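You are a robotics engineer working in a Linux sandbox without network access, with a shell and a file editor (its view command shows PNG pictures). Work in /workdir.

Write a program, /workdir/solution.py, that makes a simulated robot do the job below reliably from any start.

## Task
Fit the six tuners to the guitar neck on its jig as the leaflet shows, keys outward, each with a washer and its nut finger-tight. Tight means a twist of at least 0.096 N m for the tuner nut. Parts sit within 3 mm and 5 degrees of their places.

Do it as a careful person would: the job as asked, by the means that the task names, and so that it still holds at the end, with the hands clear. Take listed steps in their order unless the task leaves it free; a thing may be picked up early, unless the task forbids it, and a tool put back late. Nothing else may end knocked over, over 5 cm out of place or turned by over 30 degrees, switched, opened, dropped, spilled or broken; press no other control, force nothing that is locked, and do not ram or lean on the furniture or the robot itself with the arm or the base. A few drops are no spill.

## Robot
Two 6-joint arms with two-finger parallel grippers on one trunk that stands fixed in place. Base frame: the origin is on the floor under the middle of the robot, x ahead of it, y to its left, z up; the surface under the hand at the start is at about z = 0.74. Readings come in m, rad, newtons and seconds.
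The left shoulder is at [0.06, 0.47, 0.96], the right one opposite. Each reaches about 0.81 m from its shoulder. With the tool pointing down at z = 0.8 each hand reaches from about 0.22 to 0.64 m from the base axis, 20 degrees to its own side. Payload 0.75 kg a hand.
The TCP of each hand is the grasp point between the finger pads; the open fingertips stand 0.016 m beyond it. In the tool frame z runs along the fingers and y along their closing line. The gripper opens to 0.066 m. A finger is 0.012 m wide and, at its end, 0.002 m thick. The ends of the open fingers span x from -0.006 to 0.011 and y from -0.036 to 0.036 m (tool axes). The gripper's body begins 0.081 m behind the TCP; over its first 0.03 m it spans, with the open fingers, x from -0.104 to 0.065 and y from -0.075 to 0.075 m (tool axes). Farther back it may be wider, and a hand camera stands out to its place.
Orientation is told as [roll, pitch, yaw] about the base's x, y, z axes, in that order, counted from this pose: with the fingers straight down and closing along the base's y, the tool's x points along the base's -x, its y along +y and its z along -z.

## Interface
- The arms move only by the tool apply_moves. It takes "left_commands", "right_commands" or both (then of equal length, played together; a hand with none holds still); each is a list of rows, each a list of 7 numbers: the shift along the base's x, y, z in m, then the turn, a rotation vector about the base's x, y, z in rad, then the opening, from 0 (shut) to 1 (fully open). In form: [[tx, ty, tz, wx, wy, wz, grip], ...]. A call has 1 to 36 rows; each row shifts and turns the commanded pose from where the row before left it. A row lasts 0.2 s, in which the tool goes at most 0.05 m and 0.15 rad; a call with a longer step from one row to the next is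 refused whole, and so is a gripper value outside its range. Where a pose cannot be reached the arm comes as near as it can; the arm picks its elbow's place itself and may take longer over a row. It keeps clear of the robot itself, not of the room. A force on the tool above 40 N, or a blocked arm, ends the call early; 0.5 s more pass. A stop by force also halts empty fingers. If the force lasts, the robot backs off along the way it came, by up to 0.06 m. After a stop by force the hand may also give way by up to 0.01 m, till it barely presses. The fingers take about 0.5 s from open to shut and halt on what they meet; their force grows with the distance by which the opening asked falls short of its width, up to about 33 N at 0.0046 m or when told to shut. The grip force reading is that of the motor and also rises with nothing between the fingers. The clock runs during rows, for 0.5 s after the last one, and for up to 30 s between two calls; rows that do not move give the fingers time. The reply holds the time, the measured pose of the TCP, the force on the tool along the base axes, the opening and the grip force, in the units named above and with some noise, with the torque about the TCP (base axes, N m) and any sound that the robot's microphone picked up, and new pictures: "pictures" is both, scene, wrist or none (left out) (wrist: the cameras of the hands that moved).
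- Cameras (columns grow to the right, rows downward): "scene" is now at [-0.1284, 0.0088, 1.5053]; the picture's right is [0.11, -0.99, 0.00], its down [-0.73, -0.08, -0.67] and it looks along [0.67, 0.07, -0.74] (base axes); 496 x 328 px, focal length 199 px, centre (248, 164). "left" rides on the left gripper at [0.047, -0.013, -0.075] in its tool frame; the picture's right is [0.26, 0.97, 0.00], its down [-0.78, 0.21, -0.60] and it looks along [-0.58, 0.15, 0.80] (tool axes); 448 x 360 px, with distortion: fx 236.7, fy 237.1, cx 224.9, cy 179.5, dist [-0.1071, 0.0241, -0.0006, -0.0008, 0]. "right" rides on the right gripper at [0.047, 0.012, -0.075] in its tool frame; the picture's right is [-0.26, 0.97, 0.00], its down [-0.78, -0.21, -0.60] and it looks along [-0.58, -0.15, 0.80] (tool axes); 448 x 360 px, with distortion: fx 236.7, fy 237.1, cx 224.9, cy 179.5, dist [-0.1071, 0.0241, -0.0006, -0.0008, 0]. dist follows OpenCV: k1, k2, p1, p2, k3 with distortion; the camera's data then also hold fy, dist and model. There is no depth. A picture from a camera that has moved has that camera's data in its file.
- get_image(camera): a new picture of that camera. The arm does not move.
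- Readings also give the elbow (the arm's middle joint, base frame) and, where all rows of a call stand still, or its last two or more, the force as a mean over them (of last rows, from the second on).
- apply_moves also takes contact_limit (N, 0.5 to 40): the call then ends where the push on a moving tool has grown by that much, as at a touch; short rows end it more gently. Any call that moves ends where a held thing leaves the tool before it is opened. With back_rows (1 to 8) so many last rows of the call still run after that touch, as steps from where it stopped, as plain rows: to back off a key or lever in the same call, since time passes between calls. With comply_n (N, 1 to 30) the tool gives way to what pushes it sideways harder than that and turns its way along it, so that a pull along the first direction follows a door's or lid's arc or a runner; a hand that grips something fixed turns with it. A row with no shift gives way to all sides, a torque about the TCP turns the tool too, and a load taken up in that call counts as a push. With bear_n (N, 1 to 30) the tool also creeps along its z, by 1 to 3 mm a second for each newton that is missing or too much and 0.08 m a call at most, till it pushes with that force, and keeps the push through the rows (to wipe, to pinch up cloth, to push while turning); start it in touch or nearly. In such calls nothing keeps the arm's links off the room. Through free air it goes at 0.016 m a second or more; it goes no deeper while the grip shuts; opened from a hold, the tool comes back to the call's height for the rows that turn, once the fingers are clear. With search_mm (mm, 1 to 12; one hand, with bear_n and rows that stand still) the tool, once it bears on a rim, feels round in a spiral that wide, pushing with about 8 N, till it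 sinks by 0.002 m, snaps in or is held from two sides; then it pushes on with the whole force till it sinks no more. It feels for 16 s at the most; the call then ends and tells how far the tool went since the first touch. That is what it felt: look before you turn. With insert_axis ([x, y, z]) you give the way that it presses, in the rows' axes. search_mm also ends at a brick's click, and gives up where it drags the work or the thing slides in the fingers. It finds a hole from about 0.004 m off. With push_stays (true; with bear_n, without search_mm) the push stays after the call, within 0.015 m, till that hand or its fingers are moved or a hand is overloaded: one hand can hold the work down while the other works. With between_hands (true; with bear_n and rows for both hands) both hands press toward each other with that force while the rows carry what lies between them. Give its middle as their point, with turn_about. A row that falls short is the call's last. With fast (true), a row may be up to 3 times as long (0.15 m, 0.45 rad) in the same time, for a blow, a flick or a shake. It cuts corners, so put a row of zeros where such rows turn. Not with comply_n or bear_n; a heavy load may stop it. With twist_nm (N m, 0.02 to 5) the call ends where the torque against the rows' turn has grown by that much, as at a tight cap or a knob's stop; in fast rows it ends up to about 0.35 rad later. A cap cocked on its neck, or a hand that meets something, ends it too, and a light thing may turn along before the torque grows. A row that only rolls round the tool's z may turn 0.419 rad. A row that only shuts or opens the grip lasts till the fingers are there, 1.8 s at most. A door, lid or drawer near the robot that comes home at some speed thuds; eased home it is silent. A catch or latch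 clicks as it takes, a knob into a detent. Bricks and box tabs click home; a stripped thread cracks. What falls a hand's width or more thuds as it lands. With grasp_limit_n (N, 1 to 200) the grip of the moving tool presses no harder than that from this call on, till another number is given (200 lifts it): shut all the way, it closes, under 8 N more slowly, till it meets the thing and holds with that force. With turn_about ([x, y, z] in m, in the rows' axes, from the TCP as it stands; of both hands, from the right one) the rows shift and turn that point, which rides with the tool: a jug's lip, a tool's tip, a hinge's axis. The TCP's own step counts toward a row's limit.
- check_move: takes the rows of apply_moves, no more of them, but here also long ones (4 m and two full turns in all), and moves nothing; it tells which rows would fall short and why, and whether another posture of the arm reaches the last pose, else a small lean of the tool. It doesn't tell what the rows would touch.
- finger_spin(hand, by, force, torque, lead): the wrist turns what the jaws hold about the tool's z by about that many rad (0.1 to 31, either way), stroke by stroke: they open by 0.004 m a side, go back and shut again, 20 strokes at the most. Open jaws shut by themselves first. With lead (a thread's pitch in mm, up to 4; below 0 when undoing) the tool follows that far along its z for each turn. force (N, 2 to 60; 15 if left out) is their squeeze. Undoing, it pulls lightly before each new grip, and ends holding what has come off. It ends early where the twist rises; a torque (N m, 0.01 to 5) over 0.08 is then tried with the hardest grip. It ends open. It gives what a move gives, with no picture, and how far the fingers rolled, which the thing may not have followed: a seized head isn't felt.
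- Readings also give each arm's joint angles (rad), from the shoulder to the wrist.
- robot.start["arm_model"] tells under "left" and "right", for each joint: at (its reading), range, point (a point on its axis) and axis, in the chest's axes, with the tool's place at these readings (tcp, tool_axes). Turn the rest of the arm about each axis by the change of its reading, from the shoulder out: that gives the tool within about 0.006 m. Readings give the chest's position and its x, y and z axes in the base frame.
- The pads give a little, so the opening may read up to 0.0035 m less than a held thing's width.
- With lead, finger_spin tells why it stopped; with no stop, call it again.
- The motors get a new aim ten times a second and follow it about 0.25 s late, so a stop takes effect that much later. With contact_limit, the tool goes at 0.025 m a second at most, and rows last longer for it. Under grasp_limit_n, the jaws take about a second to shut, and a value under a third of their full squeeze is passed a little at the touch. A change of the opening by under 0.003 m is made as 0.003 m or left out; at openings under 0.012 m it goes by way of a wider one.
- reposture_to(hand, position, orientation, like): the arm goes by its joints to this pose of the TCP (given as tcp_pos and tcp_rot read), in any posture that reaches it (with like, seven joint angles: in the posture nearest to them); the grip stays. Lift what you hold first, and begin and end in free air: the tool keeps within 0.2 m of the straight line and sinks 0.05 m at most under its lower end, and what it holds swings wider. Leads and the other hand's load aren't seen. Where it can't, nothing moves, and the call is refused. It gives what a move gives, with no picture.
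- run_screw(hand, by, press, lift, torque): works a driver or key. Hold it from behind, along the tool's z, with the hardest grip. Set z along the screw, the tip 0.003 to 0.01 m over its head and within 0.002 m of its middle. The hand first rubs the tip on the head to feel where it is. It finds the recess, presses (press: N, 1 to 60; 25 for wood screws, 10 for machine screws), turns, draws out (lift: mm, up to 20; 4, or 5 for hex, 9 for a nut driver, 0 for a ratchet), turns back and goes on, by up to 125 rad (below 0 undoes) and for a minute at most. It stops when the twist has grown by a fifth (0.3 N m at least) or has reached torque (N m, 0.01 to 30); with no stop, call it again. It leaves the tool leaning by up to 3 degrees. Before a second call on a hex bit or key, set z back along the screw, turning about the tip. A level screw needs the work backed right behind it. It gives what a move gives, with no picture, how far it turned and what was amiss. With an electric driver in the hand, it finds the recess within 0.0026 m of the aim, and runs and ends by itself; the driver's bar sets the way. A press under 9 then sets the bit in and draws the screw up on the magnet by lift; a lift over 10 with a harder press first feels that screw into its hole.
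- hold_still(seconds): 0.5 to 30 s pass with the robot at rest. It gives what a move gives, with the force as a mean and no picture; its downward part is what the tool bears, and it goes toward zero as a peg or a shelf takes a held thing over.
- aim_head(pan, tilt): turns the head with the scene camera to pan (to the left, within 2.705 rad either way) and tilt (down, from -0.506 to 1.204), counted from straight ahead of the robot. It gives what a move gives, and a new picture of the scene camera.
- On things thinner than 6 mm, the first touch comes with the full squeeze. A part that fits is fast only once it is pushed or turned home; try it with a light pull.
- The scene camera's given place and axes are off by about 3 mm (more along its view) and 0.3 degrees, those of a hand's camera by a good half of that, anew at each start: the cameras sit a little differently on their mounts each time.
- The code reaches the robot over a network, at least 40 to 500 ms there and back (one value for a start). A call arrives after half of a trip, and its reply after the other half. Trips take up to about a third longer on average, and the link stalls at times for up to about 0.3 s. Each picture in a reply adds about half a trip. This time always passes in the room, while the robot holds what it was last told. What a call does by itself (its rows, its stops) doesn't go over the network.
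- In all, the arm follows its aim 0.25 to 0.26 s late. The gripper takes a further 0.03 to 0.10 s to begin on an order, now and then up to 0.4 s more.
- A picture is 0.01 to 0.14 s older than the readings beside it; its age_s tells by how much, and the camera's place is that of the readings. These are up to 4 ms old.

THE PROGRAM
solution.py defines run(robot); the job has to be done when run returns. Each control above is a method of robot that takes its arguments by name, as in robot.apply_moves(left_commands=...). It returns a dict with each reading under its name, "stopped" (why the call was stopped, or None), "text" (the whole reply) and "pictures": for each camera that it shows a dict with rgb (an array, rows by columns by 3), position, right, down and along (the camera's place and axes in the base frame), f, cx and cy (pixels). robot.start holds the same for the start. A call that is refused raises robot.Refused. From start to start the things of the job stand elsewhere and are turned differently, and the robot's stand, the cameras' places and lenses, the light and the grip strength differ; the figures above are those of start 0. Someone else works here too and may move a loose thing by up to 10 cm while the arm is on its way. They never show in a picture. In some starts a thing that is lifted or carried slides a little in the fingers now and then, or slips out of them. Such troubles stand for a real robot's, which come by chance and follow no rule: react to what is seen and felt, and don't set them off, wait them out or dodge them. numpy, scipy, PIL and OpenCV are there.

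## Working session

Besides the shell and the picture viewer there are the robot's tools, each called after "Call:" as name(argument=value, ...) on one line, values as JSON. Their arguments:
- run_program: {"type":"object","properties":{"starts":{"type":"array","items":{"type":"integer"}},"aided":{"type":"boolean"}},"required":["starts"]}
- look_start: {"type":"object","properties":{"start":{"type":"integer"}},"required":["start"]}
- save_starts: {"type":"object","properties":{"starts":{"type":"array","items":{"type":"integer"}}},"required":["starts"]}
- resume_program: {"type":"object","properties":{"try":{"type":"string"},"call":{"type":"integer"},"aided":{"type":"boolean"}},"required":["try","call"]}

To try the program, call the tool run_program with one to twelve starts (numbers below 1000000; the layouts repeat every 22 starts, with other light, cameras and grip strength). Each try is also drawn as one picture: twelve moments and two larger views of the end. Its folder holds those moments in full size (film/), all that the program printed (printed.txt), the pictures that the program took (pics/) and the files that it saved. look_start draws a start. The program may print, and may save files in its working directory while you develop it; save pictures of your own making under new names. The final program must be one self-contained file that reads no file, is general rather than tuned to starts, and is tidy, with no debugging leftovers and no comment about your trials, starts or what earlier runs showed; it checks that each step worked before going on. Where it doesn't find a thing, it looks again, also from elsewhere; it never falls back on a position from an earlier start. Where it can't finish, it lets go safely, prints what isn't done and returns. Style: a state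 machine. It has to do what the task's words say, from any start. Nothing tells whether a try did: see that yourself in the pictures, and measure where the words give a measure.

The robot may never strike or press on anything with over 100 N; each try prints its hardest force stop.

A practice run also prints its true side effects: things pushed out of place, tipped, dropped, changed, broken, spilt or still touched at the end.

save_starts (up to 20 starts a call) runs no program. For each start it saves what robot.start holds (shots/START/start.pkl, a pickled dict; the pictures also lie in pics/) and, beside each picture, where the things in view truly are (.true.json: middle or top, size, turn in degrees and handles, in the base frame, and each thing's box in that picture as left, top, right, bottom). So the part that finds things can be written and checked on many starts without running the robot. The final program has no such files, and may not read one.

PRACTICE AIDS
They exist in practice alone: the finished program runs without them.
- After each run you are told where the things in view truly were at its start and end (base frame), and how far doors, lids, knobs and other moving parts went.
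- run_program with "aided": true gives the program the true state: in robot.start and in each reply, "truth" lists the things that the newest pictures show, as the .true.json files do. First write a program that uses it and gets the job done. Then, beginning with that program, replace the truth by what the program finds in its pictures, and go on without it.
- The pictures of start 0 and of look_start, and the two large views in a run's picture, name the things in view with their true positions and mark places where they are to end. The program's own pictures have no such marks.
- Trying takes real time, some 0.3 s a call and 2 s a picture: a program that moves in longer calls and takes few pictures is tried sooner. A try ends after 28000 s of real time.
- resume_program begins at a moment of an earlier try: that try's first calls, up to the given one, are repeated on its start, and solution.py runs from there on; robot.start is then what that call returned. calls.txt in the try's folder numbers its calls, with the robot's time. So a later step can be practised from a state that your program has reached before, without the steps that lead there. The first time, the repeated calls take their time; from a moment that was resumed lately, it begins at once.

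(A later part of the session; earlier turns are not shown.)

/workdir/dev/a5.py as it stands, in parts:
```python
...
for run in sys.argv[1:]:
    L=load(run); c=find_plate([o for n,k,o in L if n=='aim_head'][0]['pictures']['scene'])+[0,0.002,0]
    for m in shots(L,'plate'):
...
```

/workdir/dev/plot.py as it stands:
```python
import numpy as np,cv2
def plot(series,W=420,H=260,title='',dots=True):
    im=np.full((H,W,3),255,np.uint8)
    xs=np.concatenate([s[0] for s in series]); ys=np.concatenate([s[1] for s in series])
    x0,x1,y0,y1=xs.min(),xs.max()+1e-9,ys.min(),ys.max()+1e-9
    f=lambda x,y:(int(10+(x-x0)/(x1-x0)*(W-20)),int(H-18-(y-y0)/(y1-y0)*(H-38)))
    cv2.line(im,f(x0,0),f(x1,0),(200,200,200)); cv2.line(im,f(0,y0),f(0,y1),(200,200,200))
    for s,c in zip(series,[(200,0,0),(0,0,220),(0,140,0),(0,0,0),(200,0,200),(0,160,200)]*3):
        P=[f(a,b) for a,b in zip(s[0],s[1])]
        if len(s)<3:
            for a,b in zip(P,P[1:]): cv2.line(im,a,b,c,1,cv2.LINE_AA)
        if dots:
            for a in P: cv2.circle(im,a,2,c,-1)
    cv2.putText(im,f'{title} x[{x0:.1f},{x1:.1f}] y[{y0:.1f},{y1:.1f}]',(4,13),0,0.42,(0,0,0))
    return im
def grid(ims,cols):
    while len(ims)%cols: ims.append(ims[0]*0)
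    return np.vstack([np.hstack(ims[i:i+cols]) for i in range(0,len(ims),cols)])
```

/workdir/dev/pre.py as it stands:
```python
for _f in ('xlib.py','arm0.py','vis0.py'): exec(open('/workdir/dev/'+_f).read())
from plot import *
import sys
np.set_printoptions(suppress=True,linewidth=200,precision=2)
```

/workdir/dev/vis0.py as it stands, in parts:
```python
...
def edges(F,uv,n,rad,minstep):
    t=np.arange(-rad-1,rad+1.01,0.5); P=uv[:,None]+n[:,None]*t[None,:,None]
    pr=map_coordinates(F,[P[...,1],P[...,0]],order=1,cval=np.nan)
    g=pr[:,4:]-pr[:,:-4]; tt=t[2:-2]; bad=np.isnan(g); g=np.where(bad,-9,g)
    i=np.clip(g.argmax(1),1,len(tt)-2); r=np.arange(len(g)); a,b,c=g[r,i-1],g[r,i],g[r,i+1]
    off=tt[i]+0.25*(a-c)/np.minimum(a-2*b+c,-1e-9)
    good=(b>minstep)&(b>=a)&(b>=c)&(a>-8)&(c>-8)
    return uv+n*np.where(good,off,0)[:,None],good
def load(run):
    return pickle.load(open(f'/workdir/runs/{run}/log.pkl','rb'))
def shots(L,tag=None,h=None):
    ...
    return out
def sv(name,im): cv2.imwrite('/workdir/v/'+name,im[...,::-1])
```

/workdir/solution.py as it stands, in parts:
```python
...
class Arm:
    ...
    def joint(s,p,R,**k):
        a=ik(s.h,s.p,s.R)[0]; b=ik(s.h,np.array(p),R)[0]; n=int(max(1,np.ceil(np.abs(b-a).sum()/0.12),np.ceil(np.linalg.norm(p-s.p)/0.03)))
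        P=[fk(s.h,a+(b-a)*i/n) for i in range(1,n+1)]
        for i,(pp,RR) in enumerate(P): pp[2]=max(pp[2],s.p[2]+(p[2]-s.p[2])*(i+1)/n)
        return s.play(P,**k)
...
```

```bash
cd /workdir/dev; python3 a12.py 010_start12 010_start2
```

```text
010_start12 r 0 [0.8 0.9 1.1 0.  1.2 0.8] D [  6.9  14.9   8.5 460.1   2.3   4.7] creep [0.05 0.08 0.15 0.03 0.17 0.03] 0.4 err rtz [0.48 0.18 0.44]
010_start12 r 1 [0.8 1.  1.  0.4 0.6 2.5] D [ 6.8 15.1  9.2  3.3  3.6  6.2] creep [ 0.03 -0.01  0.05  0.12  0.26  0.06] 0.5 err rtz [0.46 0.27 0.65]
010_start12 r 2 [ 0.5  0.4  2.  -0.   0.9 -0. ] D [7.8 9.  7.4 4.9 2.2 4.2] creep [0.13 0.08 0.11 0.07 0.05 0.04] 0.4 err rtz [0.41 0.31 0.35]
010_start12 r 3 [ 0.5  0.8  1.3 -0.3  1.1 -1.2] D [ 7.  12.7  7.2  1.8  2.5  5. ] creep [ 0.07  0.01  0.12 -0.04  0.11  0.03] 0.2 err rtz [0.45 0.3  0.44]
010_start12 l 0 [-0.8  0.4  1.8 -0.   0.9 -0.8] D [  5.6   9.9   7.1 155.7   2.    5.6] creep [0.09 0.05 0.08 0.06 0.13 0.03] 0.2 err rtz [0.32 0.29 0.35]
010_start12 l 1 [-0.2  0.5  2.  -0.9  0.6 -1.3] D [4.3 9.8 7.8 1.2 2.3 4.6] creep [-0.03  0.09  0.14  0.03  0.16  0.05] 0.3 err rtz [0.32 0.34 0.39]
010_start12 l 2 [-0.5  0.4  2.1  0.   0.9  0. ] D [6.3 9.8 8.  1.9 2.9 6.3] creep [0.15 0.09 0.11 0.04 0.07 0.04] 0.5 err rtz [0.34 0.35 0.33]
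010_start12 l 3 [-0.5  0.8  1.3  0.3  1.1  1.2] D [ 5.  13.   9.5  4.   2.   5.4] creep [0.05 0.04 0.14 0.11 0.15 0.04] 0.3 err rtz [0.52 0.27 0.57]
010_start2 r 0 [0.8 0.9 1.1 0.  1.2 0.8] D [ 7.  13.7  7.7 20.3  2.   7.4] creep [0.06 0.   0.13 0.07 0.11 0.05] 0.3 err rtz [0.38 0.26 0.46]
010_start2 r 1 [0.8 1.  1.  0.4 0.6 2.5] D [ 6.5 14.7 10.6  2.   2.9  5.7] creep [ 0.04 -0.01  0.21  0.04  0.2   0.06] 0.4 err rtz [0.48 0.28 0.77]
010_start2 r 2 [ 0.5  0.4  2.  -0.   0.9 -0. ] D [7.5 9.5 8.1 1.8 2.5 5.9] creep [0.07 0.07 0.08 0.08 0.1  0.03] 0.4 err rtz [0.41 0.24 0.27]
010_start2 r 3 [ 0.5  0.8  1.3 -0.3  1.1 -1.2] D [ 6.6 14.3 10.4  2.4  2.6  5.2] creep [0.04 0.07 0.18 0.04 0.02 0.05] 0.3 err rtz [0.41 0.31 0.38]
010_start2 l 0 [-0.8  0.4  1.8  0.   0.9 -0.8] D [  6.9   9.3   8.8 220.1   2.4   4.5] creep [0.03 0.03 0.06 0.05 0.16 0.04] 0.4 err rtz [0.37 0.3  0.43]
010_start2 l 1 [-0.2  0.5  2.  -1.   0.6 -1.3] D [ 6.1 10.   8.8  3.2  1.9  5.4] creep [0.06 0.07 0.08 0.14 0.02 0.08] 0.4 err rtz [0.43 0.26 0.39]
010_start2 l 2 [-0.5  0.4  2.1  0.   0.9  0. ] D [7.8 9.9 9.2 2.1 2.5 5.4] creep [0.08 0.07 0.09 0.03 0.07 0.05] 0.3 err rtz [0.33 0.28 0.33]
010_start2 l 3 [-0.5  0.8  1.3  0.3  1.1  1.2] D [ 6.  13.   9.   2.8  1.2  5.1] creep [ 0.01  0.05  0.06  0.06 -0.01  0.05] 0.2 err rtz [0.51 0.33 0.52]
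```

```bash
mkdir -p /workdir/dev/src && cd /workdir/dev
cat > src/00_base.py <<'EOF'
"""Fit six tuners, washers and nuts to a guitar neck on its jig."""

import cv2
import numpy as np
from scipy.ndimage import map_coordinates
from scipy.optimize import least_squares
from scipy.spatial.transform import Rotation

MM = 0.001
DEG = np.pi / 180
UP = np.array([0.0, 0.0, 1.0])
TABLE = 0.74


class Trouble(Exception):
    """A step could not be carried out."""


# ---------------------------------------------------------------- geometry

def norm(v, axis=None):
    return np.linalg.norm(v, axis=axis)


def unit(v):
    return v / np.maximum(np.linalg.norm(v, axis=-1, keepdims=True), 1e-12)


def wrap(angle, period=2 * np.pi):
    return (angle + period / 2) % period - period / 2


def rot_z(a):
    c, s = np.cos(a), np.sin(a)
    return np.array([[c, -s, 0], [s, c, 0], [0, 0, 1.0]])


def rot_y(a):
    c, s = np.cos(a), np.sin(a)
    return np.array([[c, 0, s], [0, 1.0, 0], [-s, 0, c]])


def rot(vector):
    return cv2.Rodrigues(np.asarray(vector, float))[0]


def rotvec(matrix):
    return Rotation.from_matrix(matrix).as_rotvec()


def frame(R=np.eye(3), p=(0, 0, 0)):
    T = np.eye(4)
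    T[:3, :3], T[:3, 3] = R, p
    return T


def flat(p, yaw=0.0):
    return frame(rot_z(yaw), p)


def inverse(T):
    return frame(T[:3, :3].T, -T[:3, :3].T @ T[:3, 3])


def place(T, points):
    return np.asarray(points, float) @ T[:3, :3].T + T[:3, 3]


def moved(T, shift):
    return frame(T[:3, :3], T[:3, 3] + shift)


def raised(T, height):
    return moved(T, UP * height)


def turned(T, R, about):
    return frame(R @ T[:3, :3], about + R @ (T[:3, 3] - about))


def yaw_of(T):
    return np.arctan2(T[1, 0], T[0, 0])


def tilt_of(T):
    return np.arccos(np.clip(T[2, 2], -1, 1))


def angle_between(A, B):
    return norm(rotvec(A[:3, :3] @ B[:3, :3].T))


def attitude(yaw, lean):
    """Tool axes; a positive lean turns the hand camera towards looking straight down."""
    return rot_z(yaw) @ rot_y(np.pi + lean)


def tool_at(point, R, held=(0, 0, 0)):
    """The tool pose with axes R that puts the tool-frame point `held` at `point`."""
    return frame(R, np.asarray(point) - R @ np.asarray(held, float))


EOF
cat > src/10_hand.py <<'EOF'
# ---------------------------------------------------------------- arms

UPPER_ARM, FOREARM, WRIST_TO_TCP = 0.30594, 0.300, 0.1997
REACH = 0.594
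FULL_OPENING = 0.066
CREEP = 0.07


class Hand:
    """One arm: its kinematics, its calibration and moves that allow for joint friction.

    `joints` are the angles as the motors read them; poses are true ones, with the calibration
    applied. `slack` is how far each joint's aim is ahead of the joint.
    """

    def __init__(self, robot, name):
        self.robot, self.name = robot, name
        start = robot.start
        self.shoulder = np.add(start["arm_model"][name]["point"][1], start["chest position"])
        self.offsets, self.shift = np.zeros(6), np.zeros(3)
        self.slack = np.zeros(6)
        self.grip = 1.0
        self.note(start)
        self.given_mount = inverse(self.forward(self.joints)) @ camera_pose(start["pictures"][name])
        self.mount = self.given_mount

    def forward(self, q):
        upper = rot_z(q[0]) @ rot_y(q[1])
        fore = upper @ rot_y(q[2])
        R = fore @ rot_z(q[3]) @ rot_y(q[4]) @ rot_z(q[5])
        return frame(R, self.shoulder + UPPER_ARM * upper[:, 2] + FOREARM * fore[:, 2] + WRIST_TO_TCP * R[:, 2])

    def backward(self, T):
        w = T[:3, 3] - WRIST_TO_TCP * T[:3, 2] - self.shoulder
        elbow = np.arccos(np.clip((w @ w - UPPER_ARM ** 2 - FOREARM ** 2) / (2 * UPPER_ARM * FOREARM), -1, 1))
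        waist = np.arctan2(w[1], w[0])
        lift = np.arctan2(norm(w[:2]), w[2]) - np.arctan2(FOREARM * np.sin(elbow), UPPER_ARM + FOREARM * np.cos(elbow))
        M = (rot_z(waist) @ rot_y(lift + elbow)).T @ T[:3, :3]
        return np.array([waist, lift, elbow, np.arctan2(M[1, 2], M[0, 2]), np.arccos(np.clip(M[2, 2], -1, 1)),
                         np.arctan2(M[2, 1], -M[2, 0])])

    def jacobian(self, q):
        upper = rot_z(q[0]) @ rot_y(q[1])
        fore = upper @ rot_y(q[2])
        T = self.forward(q)
        elbow = self.shoulder + UPPER_ARM * upper[:, 2]
        wrist = elbow + FOREARM * fore[:, 2]
        axes = np.array([UP, upper[:, 1], upper[:, 1], fore[:, 2], (fore @ rot_z(q[3]))[:, 1], T[:3, 2]])
        arms = T[:3, 3] - np.array([self.shoulder, self.shoulder, elbow, wrist, wrist, wrist])
        return np.vstack([np.cross(axes, arms).T, axes.T])

    def pose_at(self, q):
        return moved(self.forward(q + self.offsets), self.shift)

    def joints_for(self, T):
        return self.backward(moved(T, -self.shift)) - self.offsets

    @property
    def pose(self):
        return self.pose_at(self.joints)

    def margin(self, T):
        """How far (roughly in rad) a pose lies inside the arm's range; negative if out of it."""
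        q = self.joints_for(T)
        wrist = T[:3, 3] - WRIST_TO_TCP * T[:3, 2] - self.shoulder - self.shift
        outward = np.arctan2(wrist[1], wrist[0]) * np.sign(self.shoulder[1])
        return min((REACH - norm(wrist)) * 15, (norm(wrist[:2]) - 0.2) * 8, 2.95 - abs(q[5]), 1.9 - abs(q[3]),
                   q[4] - 0.3, 2.05 - q[4], 1.0 - outward)

    def friction(self, q):
        return np.array([6.3, 6.0 + 9.5 * np.sin(max(q[1], 0)), 8.3, 2.2, 2.2, 5.2]) * 0.001

    def aim_for(self, q, slack):
        """The commanded pose that holds the joints at q against gravity."""
        span = UPPER_ARM * np.sin(q[1]) + FOREARM * np.sin(q[1] + q[2])
        return self.forward(q + slack + [0, -0.045 * span, 0, 0, 0, 0])

    def note(self, reply):
        R = Rotation.from_euler("xyz", reply[self.name + "_tcp_rot"]).as_matrix() @ rot_y(np.pi)
        self.joints = self.backward(frame(R, reply[self.name + "_tcp_pos"]))
        self.opening = reply[self.name + "_opening"]
        self.reply = reply
        return reply

    def send(self, rows, **options):
        for first in range(0, len(rows), 36):
            chunk = [[float(v) for v in row] for row in rows[first:first + 36]]
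            reply = self.note(self.robot.apply_moves(**{self.name + "_commands": chunk}, **options))
            if reply["stopped"]:
                self.slack = np.zeros(6)
                break
        return reply

    def rows_through(self, poses, pace=1.0):
        """Rows that take the tool through the poses, with each joint's friction taken up ahead."""
        q, rows = self.joints, []
        aim = self.aim_for(q, self.slack)
        for T in poses:
            target = self.joints_for(T)
            limit = self.friction(target) * 0.9
            self.slack = np.clip(self.slack + 6 * (target - q), -limit, limit)
            new = self.aim_for(target, self.slack)
            shift, turn = new[:3, 3] - aim[:3, 3], rotvec(new[:3, :3] @ aim[:3, :3].T)
            parts = int(max(norm(shift) / (0.045 * pace), norm(turn) / (0.145 * pace))) + 1
            rows += [[*shift / parts, *turn / parts, self.grip]] * parts
            q, aim = target, new
        return rows

    def follow(self, poses, pace=1.0, **options):
        return self.send(self.rows_through(poses, pace), **options)

    def line(self, goal, step=0.02):
        """Poses along a straight line of the TCP from here to the goal."""
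        start = self.pose
        shift, turn = goal[:3, 3] - start[:3, 3], rotvec(goal[:3, :3] @ start[:3, :3].T)
        count = int(max(norm(shift) / step, norm(turn) / 0.1)) + 1
        return [frame(rot(turn * k) @ start[:3, :3], start[:3, 3] + shift * k) for k in np.arange(1, count + 1) / count]

    def swing(self, start, goal):
        """Poses from start to goal: the wrist goes straight, the hand's joints turn evenly, the TCP keeps its height."""
        a, b = self.joints_for(start), self.joints_for(goal)
        wrists = [T[:3, 3] - WRIST_TO_TCP * T[:3, 2] for T in (start, goal)]
        count = int(max(norm(goal[:3, 3] - start[:3, 3]) / 0.035, (norm((b - a)[3:]) + abs(b[0] - a[0])) / 0.125)) + 1
        poses = []
        for k in np.arange(1, count + 1) / count:
            T = self.pose_at(a + (b - a) * k)
            T[:3, 3] = wrists[0] + (wrists[1] - wrists[0]) * k + WRIST_TO_TCP * T[:3, 2]
            T[2, 3] = start[2, 3] + (goal[2, 3] - start[2, 3]) * k
            poses.append(T)
        return poses

    def travel(self, goal, height):
        """Rise to the height, cross over and come down on the goal."""
        here = self.pose
        top, over = raised(here, max(height - here[2, 3], 0)), raised(goal, max(height - goal[2, 3], 0))
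        down = over[2, 3] - goal[2, 3]
        poses = self.line(top) if top[2, 3] > here[2, 3] + MM else []
        poses += self.swing(top, over)
        poses += [raised(goal, h) for h in np.linspace(down, 0, int(down / 0.012) + 2)[1:] if down > MM]
        return self.follow(poses)

    def nudge(self, shift, pressing=False, **options):
        """One small straight step, sized so that the TCP moves by `shift` in spite of friction."""
        q, J = self.joints, self.jacobian(self.joints)
        to_joints, limit = np.linalg.inv(J)[:, :3], self.friction(q) * 0.92

        def motion(step):
            lead = self.slack + to_joints @ step
            return lead - np.clip(lead, -limit, limit) * (1 - CREEP)

        step = np.array(shift, float)
        for _ in range(80):
            step += 0.6 * (shift - J[:3] @ motion(step))
        step *= min(1, 0.03 / max(norm(step), 1e-9))
        lead, expected = self.slack + to_joints @ step, motion(step)
        reply = self.send([[*step, 0, 0, 0, self.grip]], **options)
        if not reply["stopped"]:
            self.slack = np.clip(lead - 0.65 * expected - 0.35 * (self.joints - q), -limit, limit)
        return reply

    def error(self, goal, held):
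        return place(goal, held) - place(self.pose, held)

    def settle(self, goal, held=(0, 0, 0), across=0.4 * MM, height=0.8 * MM, angle=0.7 * DEG, tries=14):
        """Bring the tool-frame point `held` to where the goal pose has it."""
        for _ in range(3):
            if angle_between(goal, self.pose) > angle:
                self.follow(self.line(goal))
        for _ in range(tries):
            e = self.error(goal, held)
            if norm(e[:2]) < across and abs(e[2]) < height:
                return True
            if abs(e[2]) < height / 2:
                e[2] = 0
            self.nudge(e * 0.9)
        return False

    def set_opening(self, width, **options):
        self.grip = float(np.clip(width / FULL_OPENING, 0, 1))
        return self.send([[0, 0, 0, 0, 0, 0, self.grip]], **options)

    def look(self):
        """A picture from the hand camera, with the camera's calibrated pose."""
        picture = self.robot.get_image(camera=self.name)["pictures"][self.name]
        self.joints = self.backward(camera_pose(picture) @ inverse(self.given_mount))
        return View(picture, self)


EOF
cat > src/20_view.py <<'EOF'
# ---------------------------------------------------------------- pictures

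def camera_pose(picture):
    u, _, vt = np.linalg.svd(np.array([picture["right"], picture["down"], picture["along"]], float).T)
    return frame(u @ vt, picture["position"])


def sample(image, uv):
    return map_coordinates(image, [uv[..., 1], uv[..., 0]], order=1, cval=np.nan)


class View:
    """A picture together with its camera's pose and lens."""

    def __init__(self, picture, hand=None):
        self.rgb = picture["rgb"].astype(np.float32)
        self.red, self.green, self.blue = cv2.split(self.rgb)
        self.grey = self.rgb.mean(2)
        self.focal = np.array([picture["f"], picture.get("fy", picture["f"])])
        self.centre = np.array([picture["cx"], picture["cy"]])
        self.lens = np.array(picture.get("dist", np.zeros(5)), float)
        self.hidden = np.zeros(self.grey.shape, np.uint8)
        self.pose = camera_pose(picture)
        if hand:
            self.joints, self.opening, self.tool = hand.joints, hand.opening, hand.pose
            self.pose = self.tool @ hand.mount
            for side in (-1, 1):
                self.hide(place(self.tool, finger_hull(side, self.opening)), 2)

    @property
    def eye(self):
        return self.pose[:3, 3]

    def project(self, points):
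        local = (np.asarray(points) - self.eye) @ self.pose[:3, :3]
        depth = np.maximum(local[..., 2], MM)
        x, y = local[..., 0] / depth, local[..., 1] / depth
        r2 = np.minimum(x * x + y * y, 3)
        k1, k2, p1, p2, k3 = self.lens
        gain = 1 + r2 * (k1 + r2 * (k2 + r2 * k3))
        return np.stack([x * gain + 2 * p1 * x * y + p2 * (r2 + 2 * x * x),
                         y * gain + p1 * (r2 + 2 * y * y) + 2 * p2 * x * y], -1) * self.focal + self.centre

    def at_height(self, uv, z):
        """Where the rays through the pixels meet the level z."""
        matrix = np.array([[self.focal[0], 0, self.centre[0]], [0, self.focal[1], self.centre[1]], [0, 0, 1]])
        xy = cv2.undistortPoints(np.asarray(uv, float).reshape(-1, 1, 2), matrix, self.lens).reshape(-1, 2)
        rays = np.c_[xy, np.ones(len(xy))] @ self.pose[:3, :3].T
        return self.eye + rays * ((z - self.eye[2]) / np.minimum(rays[:, 2], -1e-3))[:, None]

    def silhouette(self, points, margin=0):
        mask = np.zeros_like(self.hidden)
        hull = cv2.convexHull(np.round(np.clip(self.project(points), -2000, 2000) * 8).astype(np.int32))
        cv2.fillConvexPoly(mask, hull, 1, shift=3)
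        return cv2.dilate(mask, np.ones((2 * margin + 1,) * 2, np.uint8)) if margin else mask

    def hide(self, points, margin=0):
        """Leave out the part of the picture that a convex body covers."""
        self.hidden |= self.silhouette(points, margin)

    def open_at(self, uv):
        return sample(self.hidden.astype(np.float32), uv) < 0.01

    def plan(self, image, T, half, step):
        """The image as seen from above on the xy plane of T; NaN where it is hidden."""
        xs, ys = (np.arange(-round(h / step), round(h / step) + 1) * step for h in half)
        grid = np.stack(np.meshgrid(xs, ys, [0.0], indexing="ij"), -1)[:, :, 0]
        uv = self.project(place(T, grid))
        return np.where(self.open_at(uv), sample(image, uv), np.nan)


class Edges:
    """Points on a thing's outline; `image` is brighter on the side to which `normals` point."""

    def __init__(self, image, points, tangents, normals, step, weight=1.0, check=None):
        self.image, self.points, self.tangents, self.normals = image, points, tangents, normals
        self.step, self.weight, self.check = step, weight, check

    def measure(self, view, T, radius):
        """Search the picture across each projected point for the edge; gives the hits."""
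        uv = view.project(place(T, self.points))
        along = unit(view.project(place(T, self.points + self.tangents * 1e-4)) - uv)
        across = along[:, ::-1] * [1, -1]
        outward = view.project(place(T, self.points + self.normals * 1e-4)) - uv
        across *= np.sign((outward * across).sum(1))[:, None]
        offsets = np.arange(-radius - 1.5, radius + 1.51, 0.5)
        profile = sample(self.image, uv[:, None] + across[:, None] * offsets[:, None])
        rise = np.nan_to_num(profile[:, 4:] - profile[:, :-4], nan=-999)
        best = np.clip(rise.argmax(1), 1, rise.shape[1] - 2)
        before, peak, after = (rise[np.arange(len(rise)), best + k] for k in (-1, 0, 1))
        offset = offsets[best + 2] + 0.25 * (before - after) / np.minimum(before - 2 * peak + after, -1e-6)
        good = (peak > self.step) & (peak >= np.maximum(before, after)) & (np.minimum(before, after) > -900)
        hits = uv + across * np.where(good, offset, 0)[:, None]
        visible = view.open_at(uv)
        good &= visible & view.open_at(hits)
        if self.check:
            good &= self.check(hits, across)
        return self.points[good], hits[good], across[good], np.full(good.sum(), self.weight), visible.sum()


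class Fit:
    """The pose at which a thing's outline matches a picture, near a guess with the given spread."""

    def __init__(self, view, outline, guess, spread, radii=(6, 4, 2.5, 1.5)):
        spread, x = np.asarray(spread, float), np.zeros(6)

        def pose(x):
            return frame(rot(x[3:]) @ guess[:3, :3], guess[:3, 3] + x[:3])

        def misses(x):
            return ((view.project(place(pose(x), points)) - hits) * across).sum(1)

        for radius in radii:
            found = [edges.measure(view, pose(x), radius) for edges in outline(view, pose(x))]
            points, hits, across, weights = (np.concatenate([f[k] for f in found]) for k in range(4))
            scale = max(0.4, radius / 4)
            for _ in range(4):
                miss = misses(x)
                J = np.stack([(misses(x + 1e-6 * e) - miss) / 1e-6 for e in np.eye(6)], 1)
                w = weights / (1 + (miss / scale) ** 2) / (2 * scale) ** 2
                self.information = J.T @ (J * w[:, None])
                x = x - np.linalg.solve(self.information + np.diag(spread ** -2), J.T @ (w * miss) + x / spread ** 2)
        self.pose = pose(x)
        self.count = int((np.abs(misses(x)) < 0.8).sum())
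        self.share = self.count / max(sum(f[4] for f in found), 1)


def spread(across, height, tilt, yaw):
    return np.array([across * MM, across * MM, height * MM, tilt * DEG, tilt * DEG, yaw * DEG])


def polygon(corners, z, spacing, trim=0.12):
    """Points, tangents and outward normals along an anticlockwise polygon at the level z."""
    corners = np.c_[np.asarray(corners, float), np.full(len(corners), z)]
    points, tangents = [], []
    for a, b in zip(corners, np.roll(corners, -1, 0)):
        ks = np.linspace(trim, 1 - trim, max(int(norm(b - a) / spacing), 2))[:, None]
        points.append(a + (b - a) * ks)
        tangents.append(np.tile(unit(b - a), (len(ks), 1)))
    tangents = np.vstack(tangents)
    return np.vstack(points), tangents, np.cross(tangents, UP)


def rectangle(x0, x1, y0, y1):
    return np.array([[x0, y0], [x1, y0], [x1, y1], [x0, y1]])


def circle(centre, radius, count):
    angles = np.arange(count) * 2 * np.pi / count
    normals = np.c_[np.cos(angles), np.sin(angles), np.zeros(count)]
    return np.asarray(centre) + normals * radius, np.cross(UP, normals), normals


def prism(corners, z0, z1):
    return np.array([[x, y, z] for x, y in np.asarray(corners)[:, :2] for z in (z0, z1)])


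def joined(parts):
    return [np.vstack(column) for column in zip(*parts)]


def facing(view, T, points, normals):
    """Which of the upright walls under these points the camera sees."""
    return ((place(inverse(T), view.eye) - points) * normals).sum(1) > 0


def best_match(plan, template):
    """The shift (in cells) of the template against a plan view that fits best, and its score."""
    scores = cv2.matchTemplate(np.nan_to_num(plan).astype(np.float32), template.astype(np.float32), cv2.TM_CCORR)
    index = np.unravel_index(scores.argmax(), scores.shape)
    return np.array(index) - (np.array(scores.shape) - 1) / 2, scores.max()


EOF
cat > src/30_fingers_plate.py <<'EOF'
# ---------------------------------------------------------------- the fingers

TIP_X, TIP_Z = (-0.002, 0.0074), 0.0152


def finger_hull(side, opening):
    half = opening / 2
    corners = []
    for back, low, high, thick in ((0, 0, 0, 0.003), (0.02, -0.0076, 0.0045, 0.0115), (0.045, -0.017, 0.013, 0.024),
                                   (0.066, -0.025, 0.021, 0.045)):
        corners += [[x, side * (half + y), TIP_Z - back]
                    for x in (TIP_X[0] + low, TIP_X[1] + high) for y in (0.109 * back, thick)]
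    return np.array(corners)


def finger_outline(view, _):
    back, across = np.linspace(0.002, 0.04, 14), np.linspace(0.2, 0.8, 7)
    half, parts = view.opening / 2, []
    for side in (-1, 1):
        parts += [(np.c_[TIP_X[0] - 0.3775 * back, side * (half + 0.109 * back), TIP_Z - back],
                   np.tile([0.3775, -side * 0.109, 1], (14, 1)), np.tile([-1, 0, 0], (14, 1))),
                  (np.c_[TIP_X[0] + np.ptp(TIP_X) * across, np.full(7, side * half), np.full(7, TIP_Z)],
                   np.tile([1, 0, 0], (7, 1)), np.tile([0, 0, 1], (7, 1))),
                  (np.c_[TIP_X[1] + 0.0002 + 0.211 * back, side * (half + 0.0031 + 0.405 * back), TIP_Z - back][:7],
                   np.tile([-0.211, -side * 0.405, 1], (7, 1)), np.tile([0.3, side, 0], (7, 1)))]
    return [Edges(view.rgb.max(2), *joined(parts), 10)]


# ---------------------------------------------------------------- the jig

PLATE_TOP, PLATE_THICKNESS = 0.757, 0.003
PLATE = rectangle(-0.0431, 0.0431, -0.077, 0.073)
POCKET = rectangle(-0.01025, 0.01025, -0.0113, 0.0113)
SEATS = np.array([[x, y, 0] for y in (0.038, 0, -0.038) for x in (0.025, -0.025)])


def is_red(view):
    return (view.red > 1.9 * view.green) & (view.red > 1.9 * view.blue) & (view.red > 60)


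def plate_outline(view, T):
    parts = [polygon(PLATE, 0, 0.004, 0.03)]
    for seat in SEATS:
        points, tangents, normals = polygon(POCKET + seat[:2], 0, 0.003)
        parts.append((points, tangents, -normals))
    points, tangents, normals = joined(parts)
    wall = facing(view, T, points, normals)
    redness, red = view.red - 1.45 * view.green, is_red(view).astype(np.float32)

    def red_inside(hits, across):
        return sample(red, hits + 3 * across) > 0.5

    return [Edges(redness, points[k], tangents[k], -normals[k], 12, weight, red_inside)
            for k, weight in ((~wall, 1.0), (wall, 0.01))]


def locate_plate(view, guess):
    """The plate's pose in a hand picture whose camera may be a few centimetres and degrees off."""
    score = np.where(is_red(view), 1.0, -1.0)
    grid = np.stack(np.meshgrid(np.arange(-54, 55), np.arange(-88, 89), indexing="ij"), -1) * MM
    template = np.where(((grid > PLATE[0]) & (grid < PLATE[2])).all(2), 1.0, -1.0)
    for seat in SEATS:
        template[(np.abs(grid - seat[:2]) < POCKET[2]).all(2)] = -3
    matches = []
    for yaw in np.arange(-10, 11, 2.5) * DEG:
        T = guess @ flat((0, 0, 0), yaw)
        shift, fit = best_match(view.plan(score, T, (0.104, 0.138), MM), template)
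        matches.append((fit, T @ flat([*shift * MM, 0])))
    return Fit(view, plate_outline, max(matches, key=lambda m: m[0])[1], spread(20, 20, 8, 8), (12, 9, 6, 4, 2.5, 1.5, 1.5))


def fit_mount(hand, views):
    """The camera's place on the hand, from where the fingers show in its pictures."""
    view = views[0]
    view.rgb = np.sort([v.rgb for v in views], axis=0)[-2]
    view.hidden[:] = 0
    view.pose = hand.given_mount
    tries = [Fit(view, finger_outline, flat(shift), spread(6, 6, 0.15, 0.15), (12, 9, 6, 4, 2.5, 1.5))
             for shift in np.vstack([np.zeros(3), np.eye(3), -np.eye(3)]) * 0.003]
    fit = max(tries, key=lambda f: f.count)
    return inverse(fit.pose) @ hand.given_mount, fit.share


def calibrate(sightings, plate):
    """Solve for each arm's joint offsets and for the plate's pose.

    sightings: for each hand a list of (joints, the plate's pose in the camera frame).
    """
    hands = list(sightings)
    mounts = [hand.mount for hand in hands]
    prior = np.r_[[0.008, 0.008, 2 * DEG], np.tile(np.r_[[0.03, 0.015, 0.015, 0.08, 0.04, 0.04], [0.002] * 3,
                                                         [0.3 * MM] * 3, [0.2 * DEG] * 3], len(hands))]

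    def apply(x):
        for hand, mount, own in zip(hands, mounts, x[3:].reshape(len(hands), -1)):
            hand.offsets, hand.shift = own[:6], own[6:9]
            hand.mount = turned(moved(mount, own[9:12]), rot(own[12:]), np.array([0, 0, TIP_Z]))
        return moved(plate, [x[0], x[1], 0]) @ flat((0, 0, 0), x[2])

    def misses(x):
        T, out = apply(x), []
        for hand in hands:
            for joints, seen in sightings[hand]:
                S = hand.pose_at(joints) @ hand.mount @ seen
                out += [(S[:3, 3] - T[:3, 3]) / (0.4 * MM), rotvec(S[:3, :3] @ T[:3, :3].T) / (0.15 * DEG)]
        return np.concatenate(out + [x / prior])

    solution = least_squares(misses, np.zeros(len(prior)), x_scale=prior, loss="soft_l1", f_scale=2)
    return apply(solution.x), np.sqrt(np.mean(solution.fun ** 2))


EOF
cat > devtail.py <<'EOF'


# ---- development only
import pickle, time, sys
np.set_printoptions(suppress=True, linewidth=200, precision=2)
class Logged:
    def __init__(s, robot):
        s.r = robot; s.start = robot.start; s.Refused = robot.Refused; s.log = [('start', {}, robot.start)]; s.last=robot.start; s.notes=[]
    def __getattr__(s, n):
        def f(**k):
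            o = getattr(s.r, n)(**k); s.log.append((n, k, o))
            if 'time' in o: s.last=o
            if o.get('stopped') and o['stopped'] is not None: print('   [%d] %s stopped: %s' % (len(s.log)-1, n, o['stopped']))
            extra=[l for l in o.get('text','').split('\n') if any(w in l for w in ('sound','heard','click','thud','crack','left the'))]
            if extra: print('   [%d]' % (len(s.log)-1), extra)
            return o
        return f
    def save(s, n='log.pkl'): pickle.dump(s.log, open(n, 'wb'))
VIEWS=[]
_look=Hand.look
def look(self):
    v=_look(self); v.n=len(self.robot.log)-1
    VIEWS.append(dict(n=v.n,hand=self.name,pose=v.pose,tool=v.tool,joints=v.joints,opening=v.opening,tag=TAG[0])); return v
Hand.look=look
TAG=[None]
EOF
cat > pre2.py <<'EOF'
import glob,pickle,sys
for _f in sorted(glob.glob('/workdir/dev/src/*.py')): exec(open(_f).read())
from plot import plot,grid
np.set_printoptions(suppress=True,linewidth=200,precision=2)
def load(run): return pickle.load(open(f'/workdir/runs/{run}/log.pkl','rb'))
class _H: pass
def views(run,tag=None,hand=None):
    L=load(run); out=[]
    for d in pickle.load(open(f'/workdir/runs/{run}/views.pkl','rb')):
        if (tag and d['tag']!=tag) or (hand and d['hand']!=hand): continue
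        h=_H(); h.joints=d['joints']; h.opening=d['opening']; h.pose=d['tool']; h.mount=inverse(d['tool'])@d['pose']
        v=View(L[d['n']][2]['pictures'][d['hand']],h); v.n=d['n']; v.tag=d['tag']; v.hand=d['hand']; v.truth=L[d['n']][2].get('truth'); v.run=run; out.append(v)
    return out
def sv(name,im): cv2.imwrite('/workdir/v/'+name,np.clip(im,0,255).astype(np.uint8)[...,::-1])
def draw(v,sets,sc=2,crop=None,gamma=1.0,label=None):
    im=cv2.resize((255*(v.rgb/255)**gamma).astype(np.uint8),None,fx=sc,fy=sc,interpolation=cv2.INTER_CUBIC)
    for P,c in zip(sets,[(0,255,0),(0,255,255),(255,0,255),(255,255,0),(60,120,255)]*9):
        if len(P):
            for q in v.project(P): cv2.circle(im,tuple(np.clip(np.round((q+.5)*sc-.5),-9999,9999).astype(int)),1,c,-1)
    if crop is not None:
        c,r=crop; u=np.round((v.project(np.array(c))+.5)*sc).astype(int); r=int(r*sc); im=cv2.copyMakeBorder(im,2*r,2*r,2*r,2*r,0); u=np.clip(u,-r,[448*sc+r,360*sc+r]); im=im[u[1]+r:u[1]+3*r,u[0]+r:u[0]+3*r]
    im=np.ascontiguousarray(im[::-1,::-1]); cv2.putText(im,str(label if label is not None else getattr(v,'n','')),(3,14),0,0.5,(255,255,0)); return im
EOF
cat > e8.py <<'EOF'
def find_plate(view):
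    v,u=np.nonzero(is_red(view)); P=view.at_height(np.c_[u,v],PLATE_TOP); m=np.median(P,0); P=P[norm(P-m,1)<0.1]
    return flat(P.mean(0)+[0,0.002,0])
def viewpoints(hand,target,count,dist=0.085):
    c=[]
    for yaw in np.arange(0,360,15)*DEG:
        for lean in (0,15,30,42):
            R=attitude(yaw,lean*DEG); T=tool_at(target,R,[-0.05,0,0.085]); T=raised(T,max(0,0.835-T[2,3]))
            if hand.margin(T)>0.1: c.append(T)
    ch=[max(c,key=lambda T:hand.joints_for(T)[5])]
    while len(ch)<count: ch.append(max(c,key=lambda T:min(angle_between(T,S)+3*norm(T[:3,2]-S[:3,2]) for S in ch)))
    return sorted(ch,key=lambda T:hand.joints_for(T)[5])
def setup(robot):
    H={h:Hand(robot,h) for h in('left','right')}
    park={h:frame(attitude(0,0),H[h].shoulder+[0.24,0.05*np.sign(H[h].shoulder[1]),0]) for h in H}
    for h in H: H[h].travel(park[h],0.95)
    plate=find_plate(View(robot.aim_head(pan=0.0,tilt=0.9)['pictures']['scene'])); S={}
    for h in('left','right'):
        hand=H[h]; V=[]; S[hand]=[]; TAG[0]='cal'
        for T in viewpoints(hand,plate[:3,3],6):
            hand.travel(T,0.84); v=hand.look(); f=locate_plate(v,plate); print(h,f.count,round(f.share,2),(hand.pose[:3,3]-T[:3,3])*1e3); V.append(v)
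            if f.share>0.5: S[hand].append((v.joints,inverse(v.pose)@f.pose))
        hand.mount,sh=fit_mount(hand,V); print('mount',(hand.mount-hand.given_mount)[:3,3]*1e3,sh)
        if h=='left': hand.travel(park[h],0.9)
    plate,rms=calibrate(S,plate); print('plate',plate[:3,3]*1e3,yaw_of(plate)/DEG,rms)
    for h in H: print(h,H[h].offsets/DEG,H[h].shift*1e3,(H[h].mount-H[h].given_mount)[:3,3]*1e3)
    return H,park,plate
def dev(f):
    def run(robot):
        robot=Logged(robot)
        try: f(robot)
        finally: robot.save(); pickle.dump(VIEWS,open('views.pkl','wb'))
    return run
EOF
cat > e9.py <<'EOF'
@dev
def run(robot):
    H,park,plate=setup(robot); hand=H['right']; rng=np.random.default_rng(0)
    tr=robot.start['truth']; tun=[np.array(t['centre']) for t in tr if t['name']=='tuner']
    t=min(tun,key=lambda c:abs(norm(c[:2]-hand.shoulder[:2])-0.37)); print('tuner',t)
    neck=[t_ for t_ in tr if t_['name']=='guitar neck'][0]; a=neck['yaw']*DEG; ax=np.array([np.cos(a),np.sin(a),0]); nc=np.array(neck['centre'])
    tray=np.mean([t_['centre'] for t_ in tr if t_['name'] in('fibre washer','tuner nut')],0)
    def orbit(hand,tag,c,n,zmin,off,leans=(-0.5,0.7)):
        TAG[0]=tag; P=[]
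        for _ in range(3000):
            R=attitude(rng.uniform(-np.pi,np.pi),rng.uniform(*leans)); T=tool_at(c,R,np.array([-0.55,0,0.83])*rng.uniform(*off))
            if T[2,3]>zmin and hand.margin(T)>0.05 and len(P)<n: P.append(T)
        for T in sorted(P,key=lambda T:hand.joints_for(T)[5]):
            hand.travel(T,0.83); n0=len(robot.log); ok=hand.settle(T); print(tag,ok,len(robot.log)-n0,end='; '); hand.look()
        print()
    orbit(hand,'tuner',t,10,0.805,(0.045,0.07))
    orbit(hand,'tray',tray,8,0.80,(0.04,0.09))
    orbit(hand,'head',nc+ax*0.23,8,0.80,(0.04,0.09))
    hand.travel(park['right'],0.9); hand=H['left']
    orbit(hand,'mid',nc+ax*0.05,4,0.80,(0.08,0.14))
    orbit(hand,'heel',nc-ax*0.25,5,0.80,(0.05,0.1))
    orbit(hand,'rest',plate[:3,3]+[0,0.52,0],5,0.82,(0.06,0.1))
    hand.travel(park['left'],0.9); print(plate)
    pickle.dump(plate,open('plate.pkl','wb'))
EOF
cat src/*.py devtail.py e8.py e9.py > ../solution.py
```

```text
(no output)
```

Call:
run_program(starts=[7], aided=true)

```text
start 7: the program ran to its end; ended at 445 s after 341 calls; force stops 0; side effects: none; picture: runs/011_start7/film.png
truly, at the start (base frame, m): guitar neck middle [0.248, 0.327, 0.754], turned -87.0 degrees; tuner middle [0.549, -0.098, 0.762], turned -51.0 degrees; fibre washer middle [0.427, -0.203, 0.761], turned -97.0 degrees; tuner middle [0.401, -0.385, 0.762], turned 83.0 degrees; fibre washer middle [0.461, -0.207, 0.761], turned -97.0 degrees; tuner middle [0.337, -0.317, 0.762], turned -59.0 degrees; fibre washer middle [0.495, -0.211, 0.761], turned -97.0 degrees; tuner middle [0.335, -0.176, 0.762], turned 41.0 degrees; fibre washer middle [0.423, -0.237, 0.761], turned -97.0 degrees; tuner middle [0.64, -0.169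, 0.762], turned 9.0 degrees; fibre washer middle [0.457, -0.241, 0.761], turned -97.0 degrees; tuner middle [0.282, -0.406, 0.762], turned -30.0 degrees; tuner nut middle [0.419, -0.271, 0.763], turned -97.0 degrees; tuner nut middle [0.453, -0.275, 0.763], turned -97.0 degrees; tuner nut middle [0.487, -0.278, 0.763], turned -97.0 degrees; tuner nut middle [0.415, -0.304, 0.763], turned -97.0 degrees
truly, at the end (base frame, m): guitar neck middle [0.248, 0.327, 0.754], turned -87.0 degrees; tuner middle [0.549, -0.098, 0.762], turned -51.0 degrees; tuner middle [0.401, -0.385, 0.762], turned 83.0 degrees; tuner middle [0.337, -0.317, 0.762], turned -59.0 degrees; tuner middle [0.335, -0.176, 0.762], turned 41.0 degrees; tuner middle [0.64, -0.169, 0.762], turned 9.0 degrees; tuner middle [0.282, -0.406, 0.762], turned -30.0 degrees; peg board middle [0.455, -0.258, 0.752], turned -97.0 degrees; tail block middle [0.358, 0.895, 0.76], turned 0.0 degrees; neck block middle [0.458, 0.89, 0.76], turned 0.0 degrees
left 206 0.81 [ 1.92  3.46 -3.21]
left 219 0.81 [ 1.35  0.14 -0.98]
left 158 0.66 [-3.19 -1.44  2.76]
left 200 0.82 [ 0.66  0.24 -0.61]
left 194 0.8 [ 0.59  1.32 -1.15]
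left 189 0.83 [0.16 1.07 0.06]
mount [-6.67  0.06  3.35] 0.9821428571428571
right 136 0.58 [-0.12 -2.19  2.14]
right 202 0.86 [ 0.32  0.17 -1.01]
right 208 0.82 [1.68 0.31 1.22]
right 187 0.81 [ 2.18 -0.57 -2.05]
right 135 0.58 [-4.88 -0.65  1.35]
right 217 0.8 [ 3.79 -2.99 -0.81]
mount [-2.83 -1.91  1.18] 1.0
plate [395.18 -40.26 757.  ] -0.37830954624741975 0.6937507686600719
left [ 1.52 -0.11 -0.47 -6.15 -1.21 -1.2 ] [-0.2   0.8   1.41] [-6.06  0.65  3.49]
right [ 0.23  0.2  -0.19 -2.35  0.6   2.88] [-0.17 -0.38  0.01] [-2.33 -2.76  1.21]
tuner [ 0.4  -0.39  0.76]
tuner True 2; tuner True 13; tuner True 7; tuner True 3; tuner True 10; tuner True 1; tuner True 2; tuner True 7; tuner True 13; tuner True 12; 
tray True 2; tray True 4; tray True 6; tray True 5; tray True 8; tray True 4; tray True 1; tray True 8; 
head True 4; head True 4; head True 3; head True 10; head False 14; head True 4; head True 8; head False 14; 
mid True 2; mid True 3; mid True 5; mid True 2; 
heel True 1; heel True 1; heel True 5; heel False 17; heel True 3; 
rest True 2; rest True 1; rest True 3; rest True 10; rest True 3; 
[[ 1.    0.01  0.    0.4 ]
 [-0.01  1.    0.   -0.04]
 [ 0.    0.    1.    0.76]
 [ 0.    0.    0.    1.  ]]
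```

```bash
cd /workdir/dev && cat > b1.py <<'EOF'
exec(open('pre2.py').read())
V=views('011_start7','tuner')
T=flat([0.401,-0.385,0.74],83*DEG)
box=np.vstack([polygon(rectangle(-.011,.011,-.0245,.0245),0.0,0.004,0)[0]])
sv('a.png',grid([draw(v,[place(T,box)],3,(place(T,[0,0,0.018]),62)) for v in V],5))
EOF
python3 b1.py
```

```text
(no output)
```

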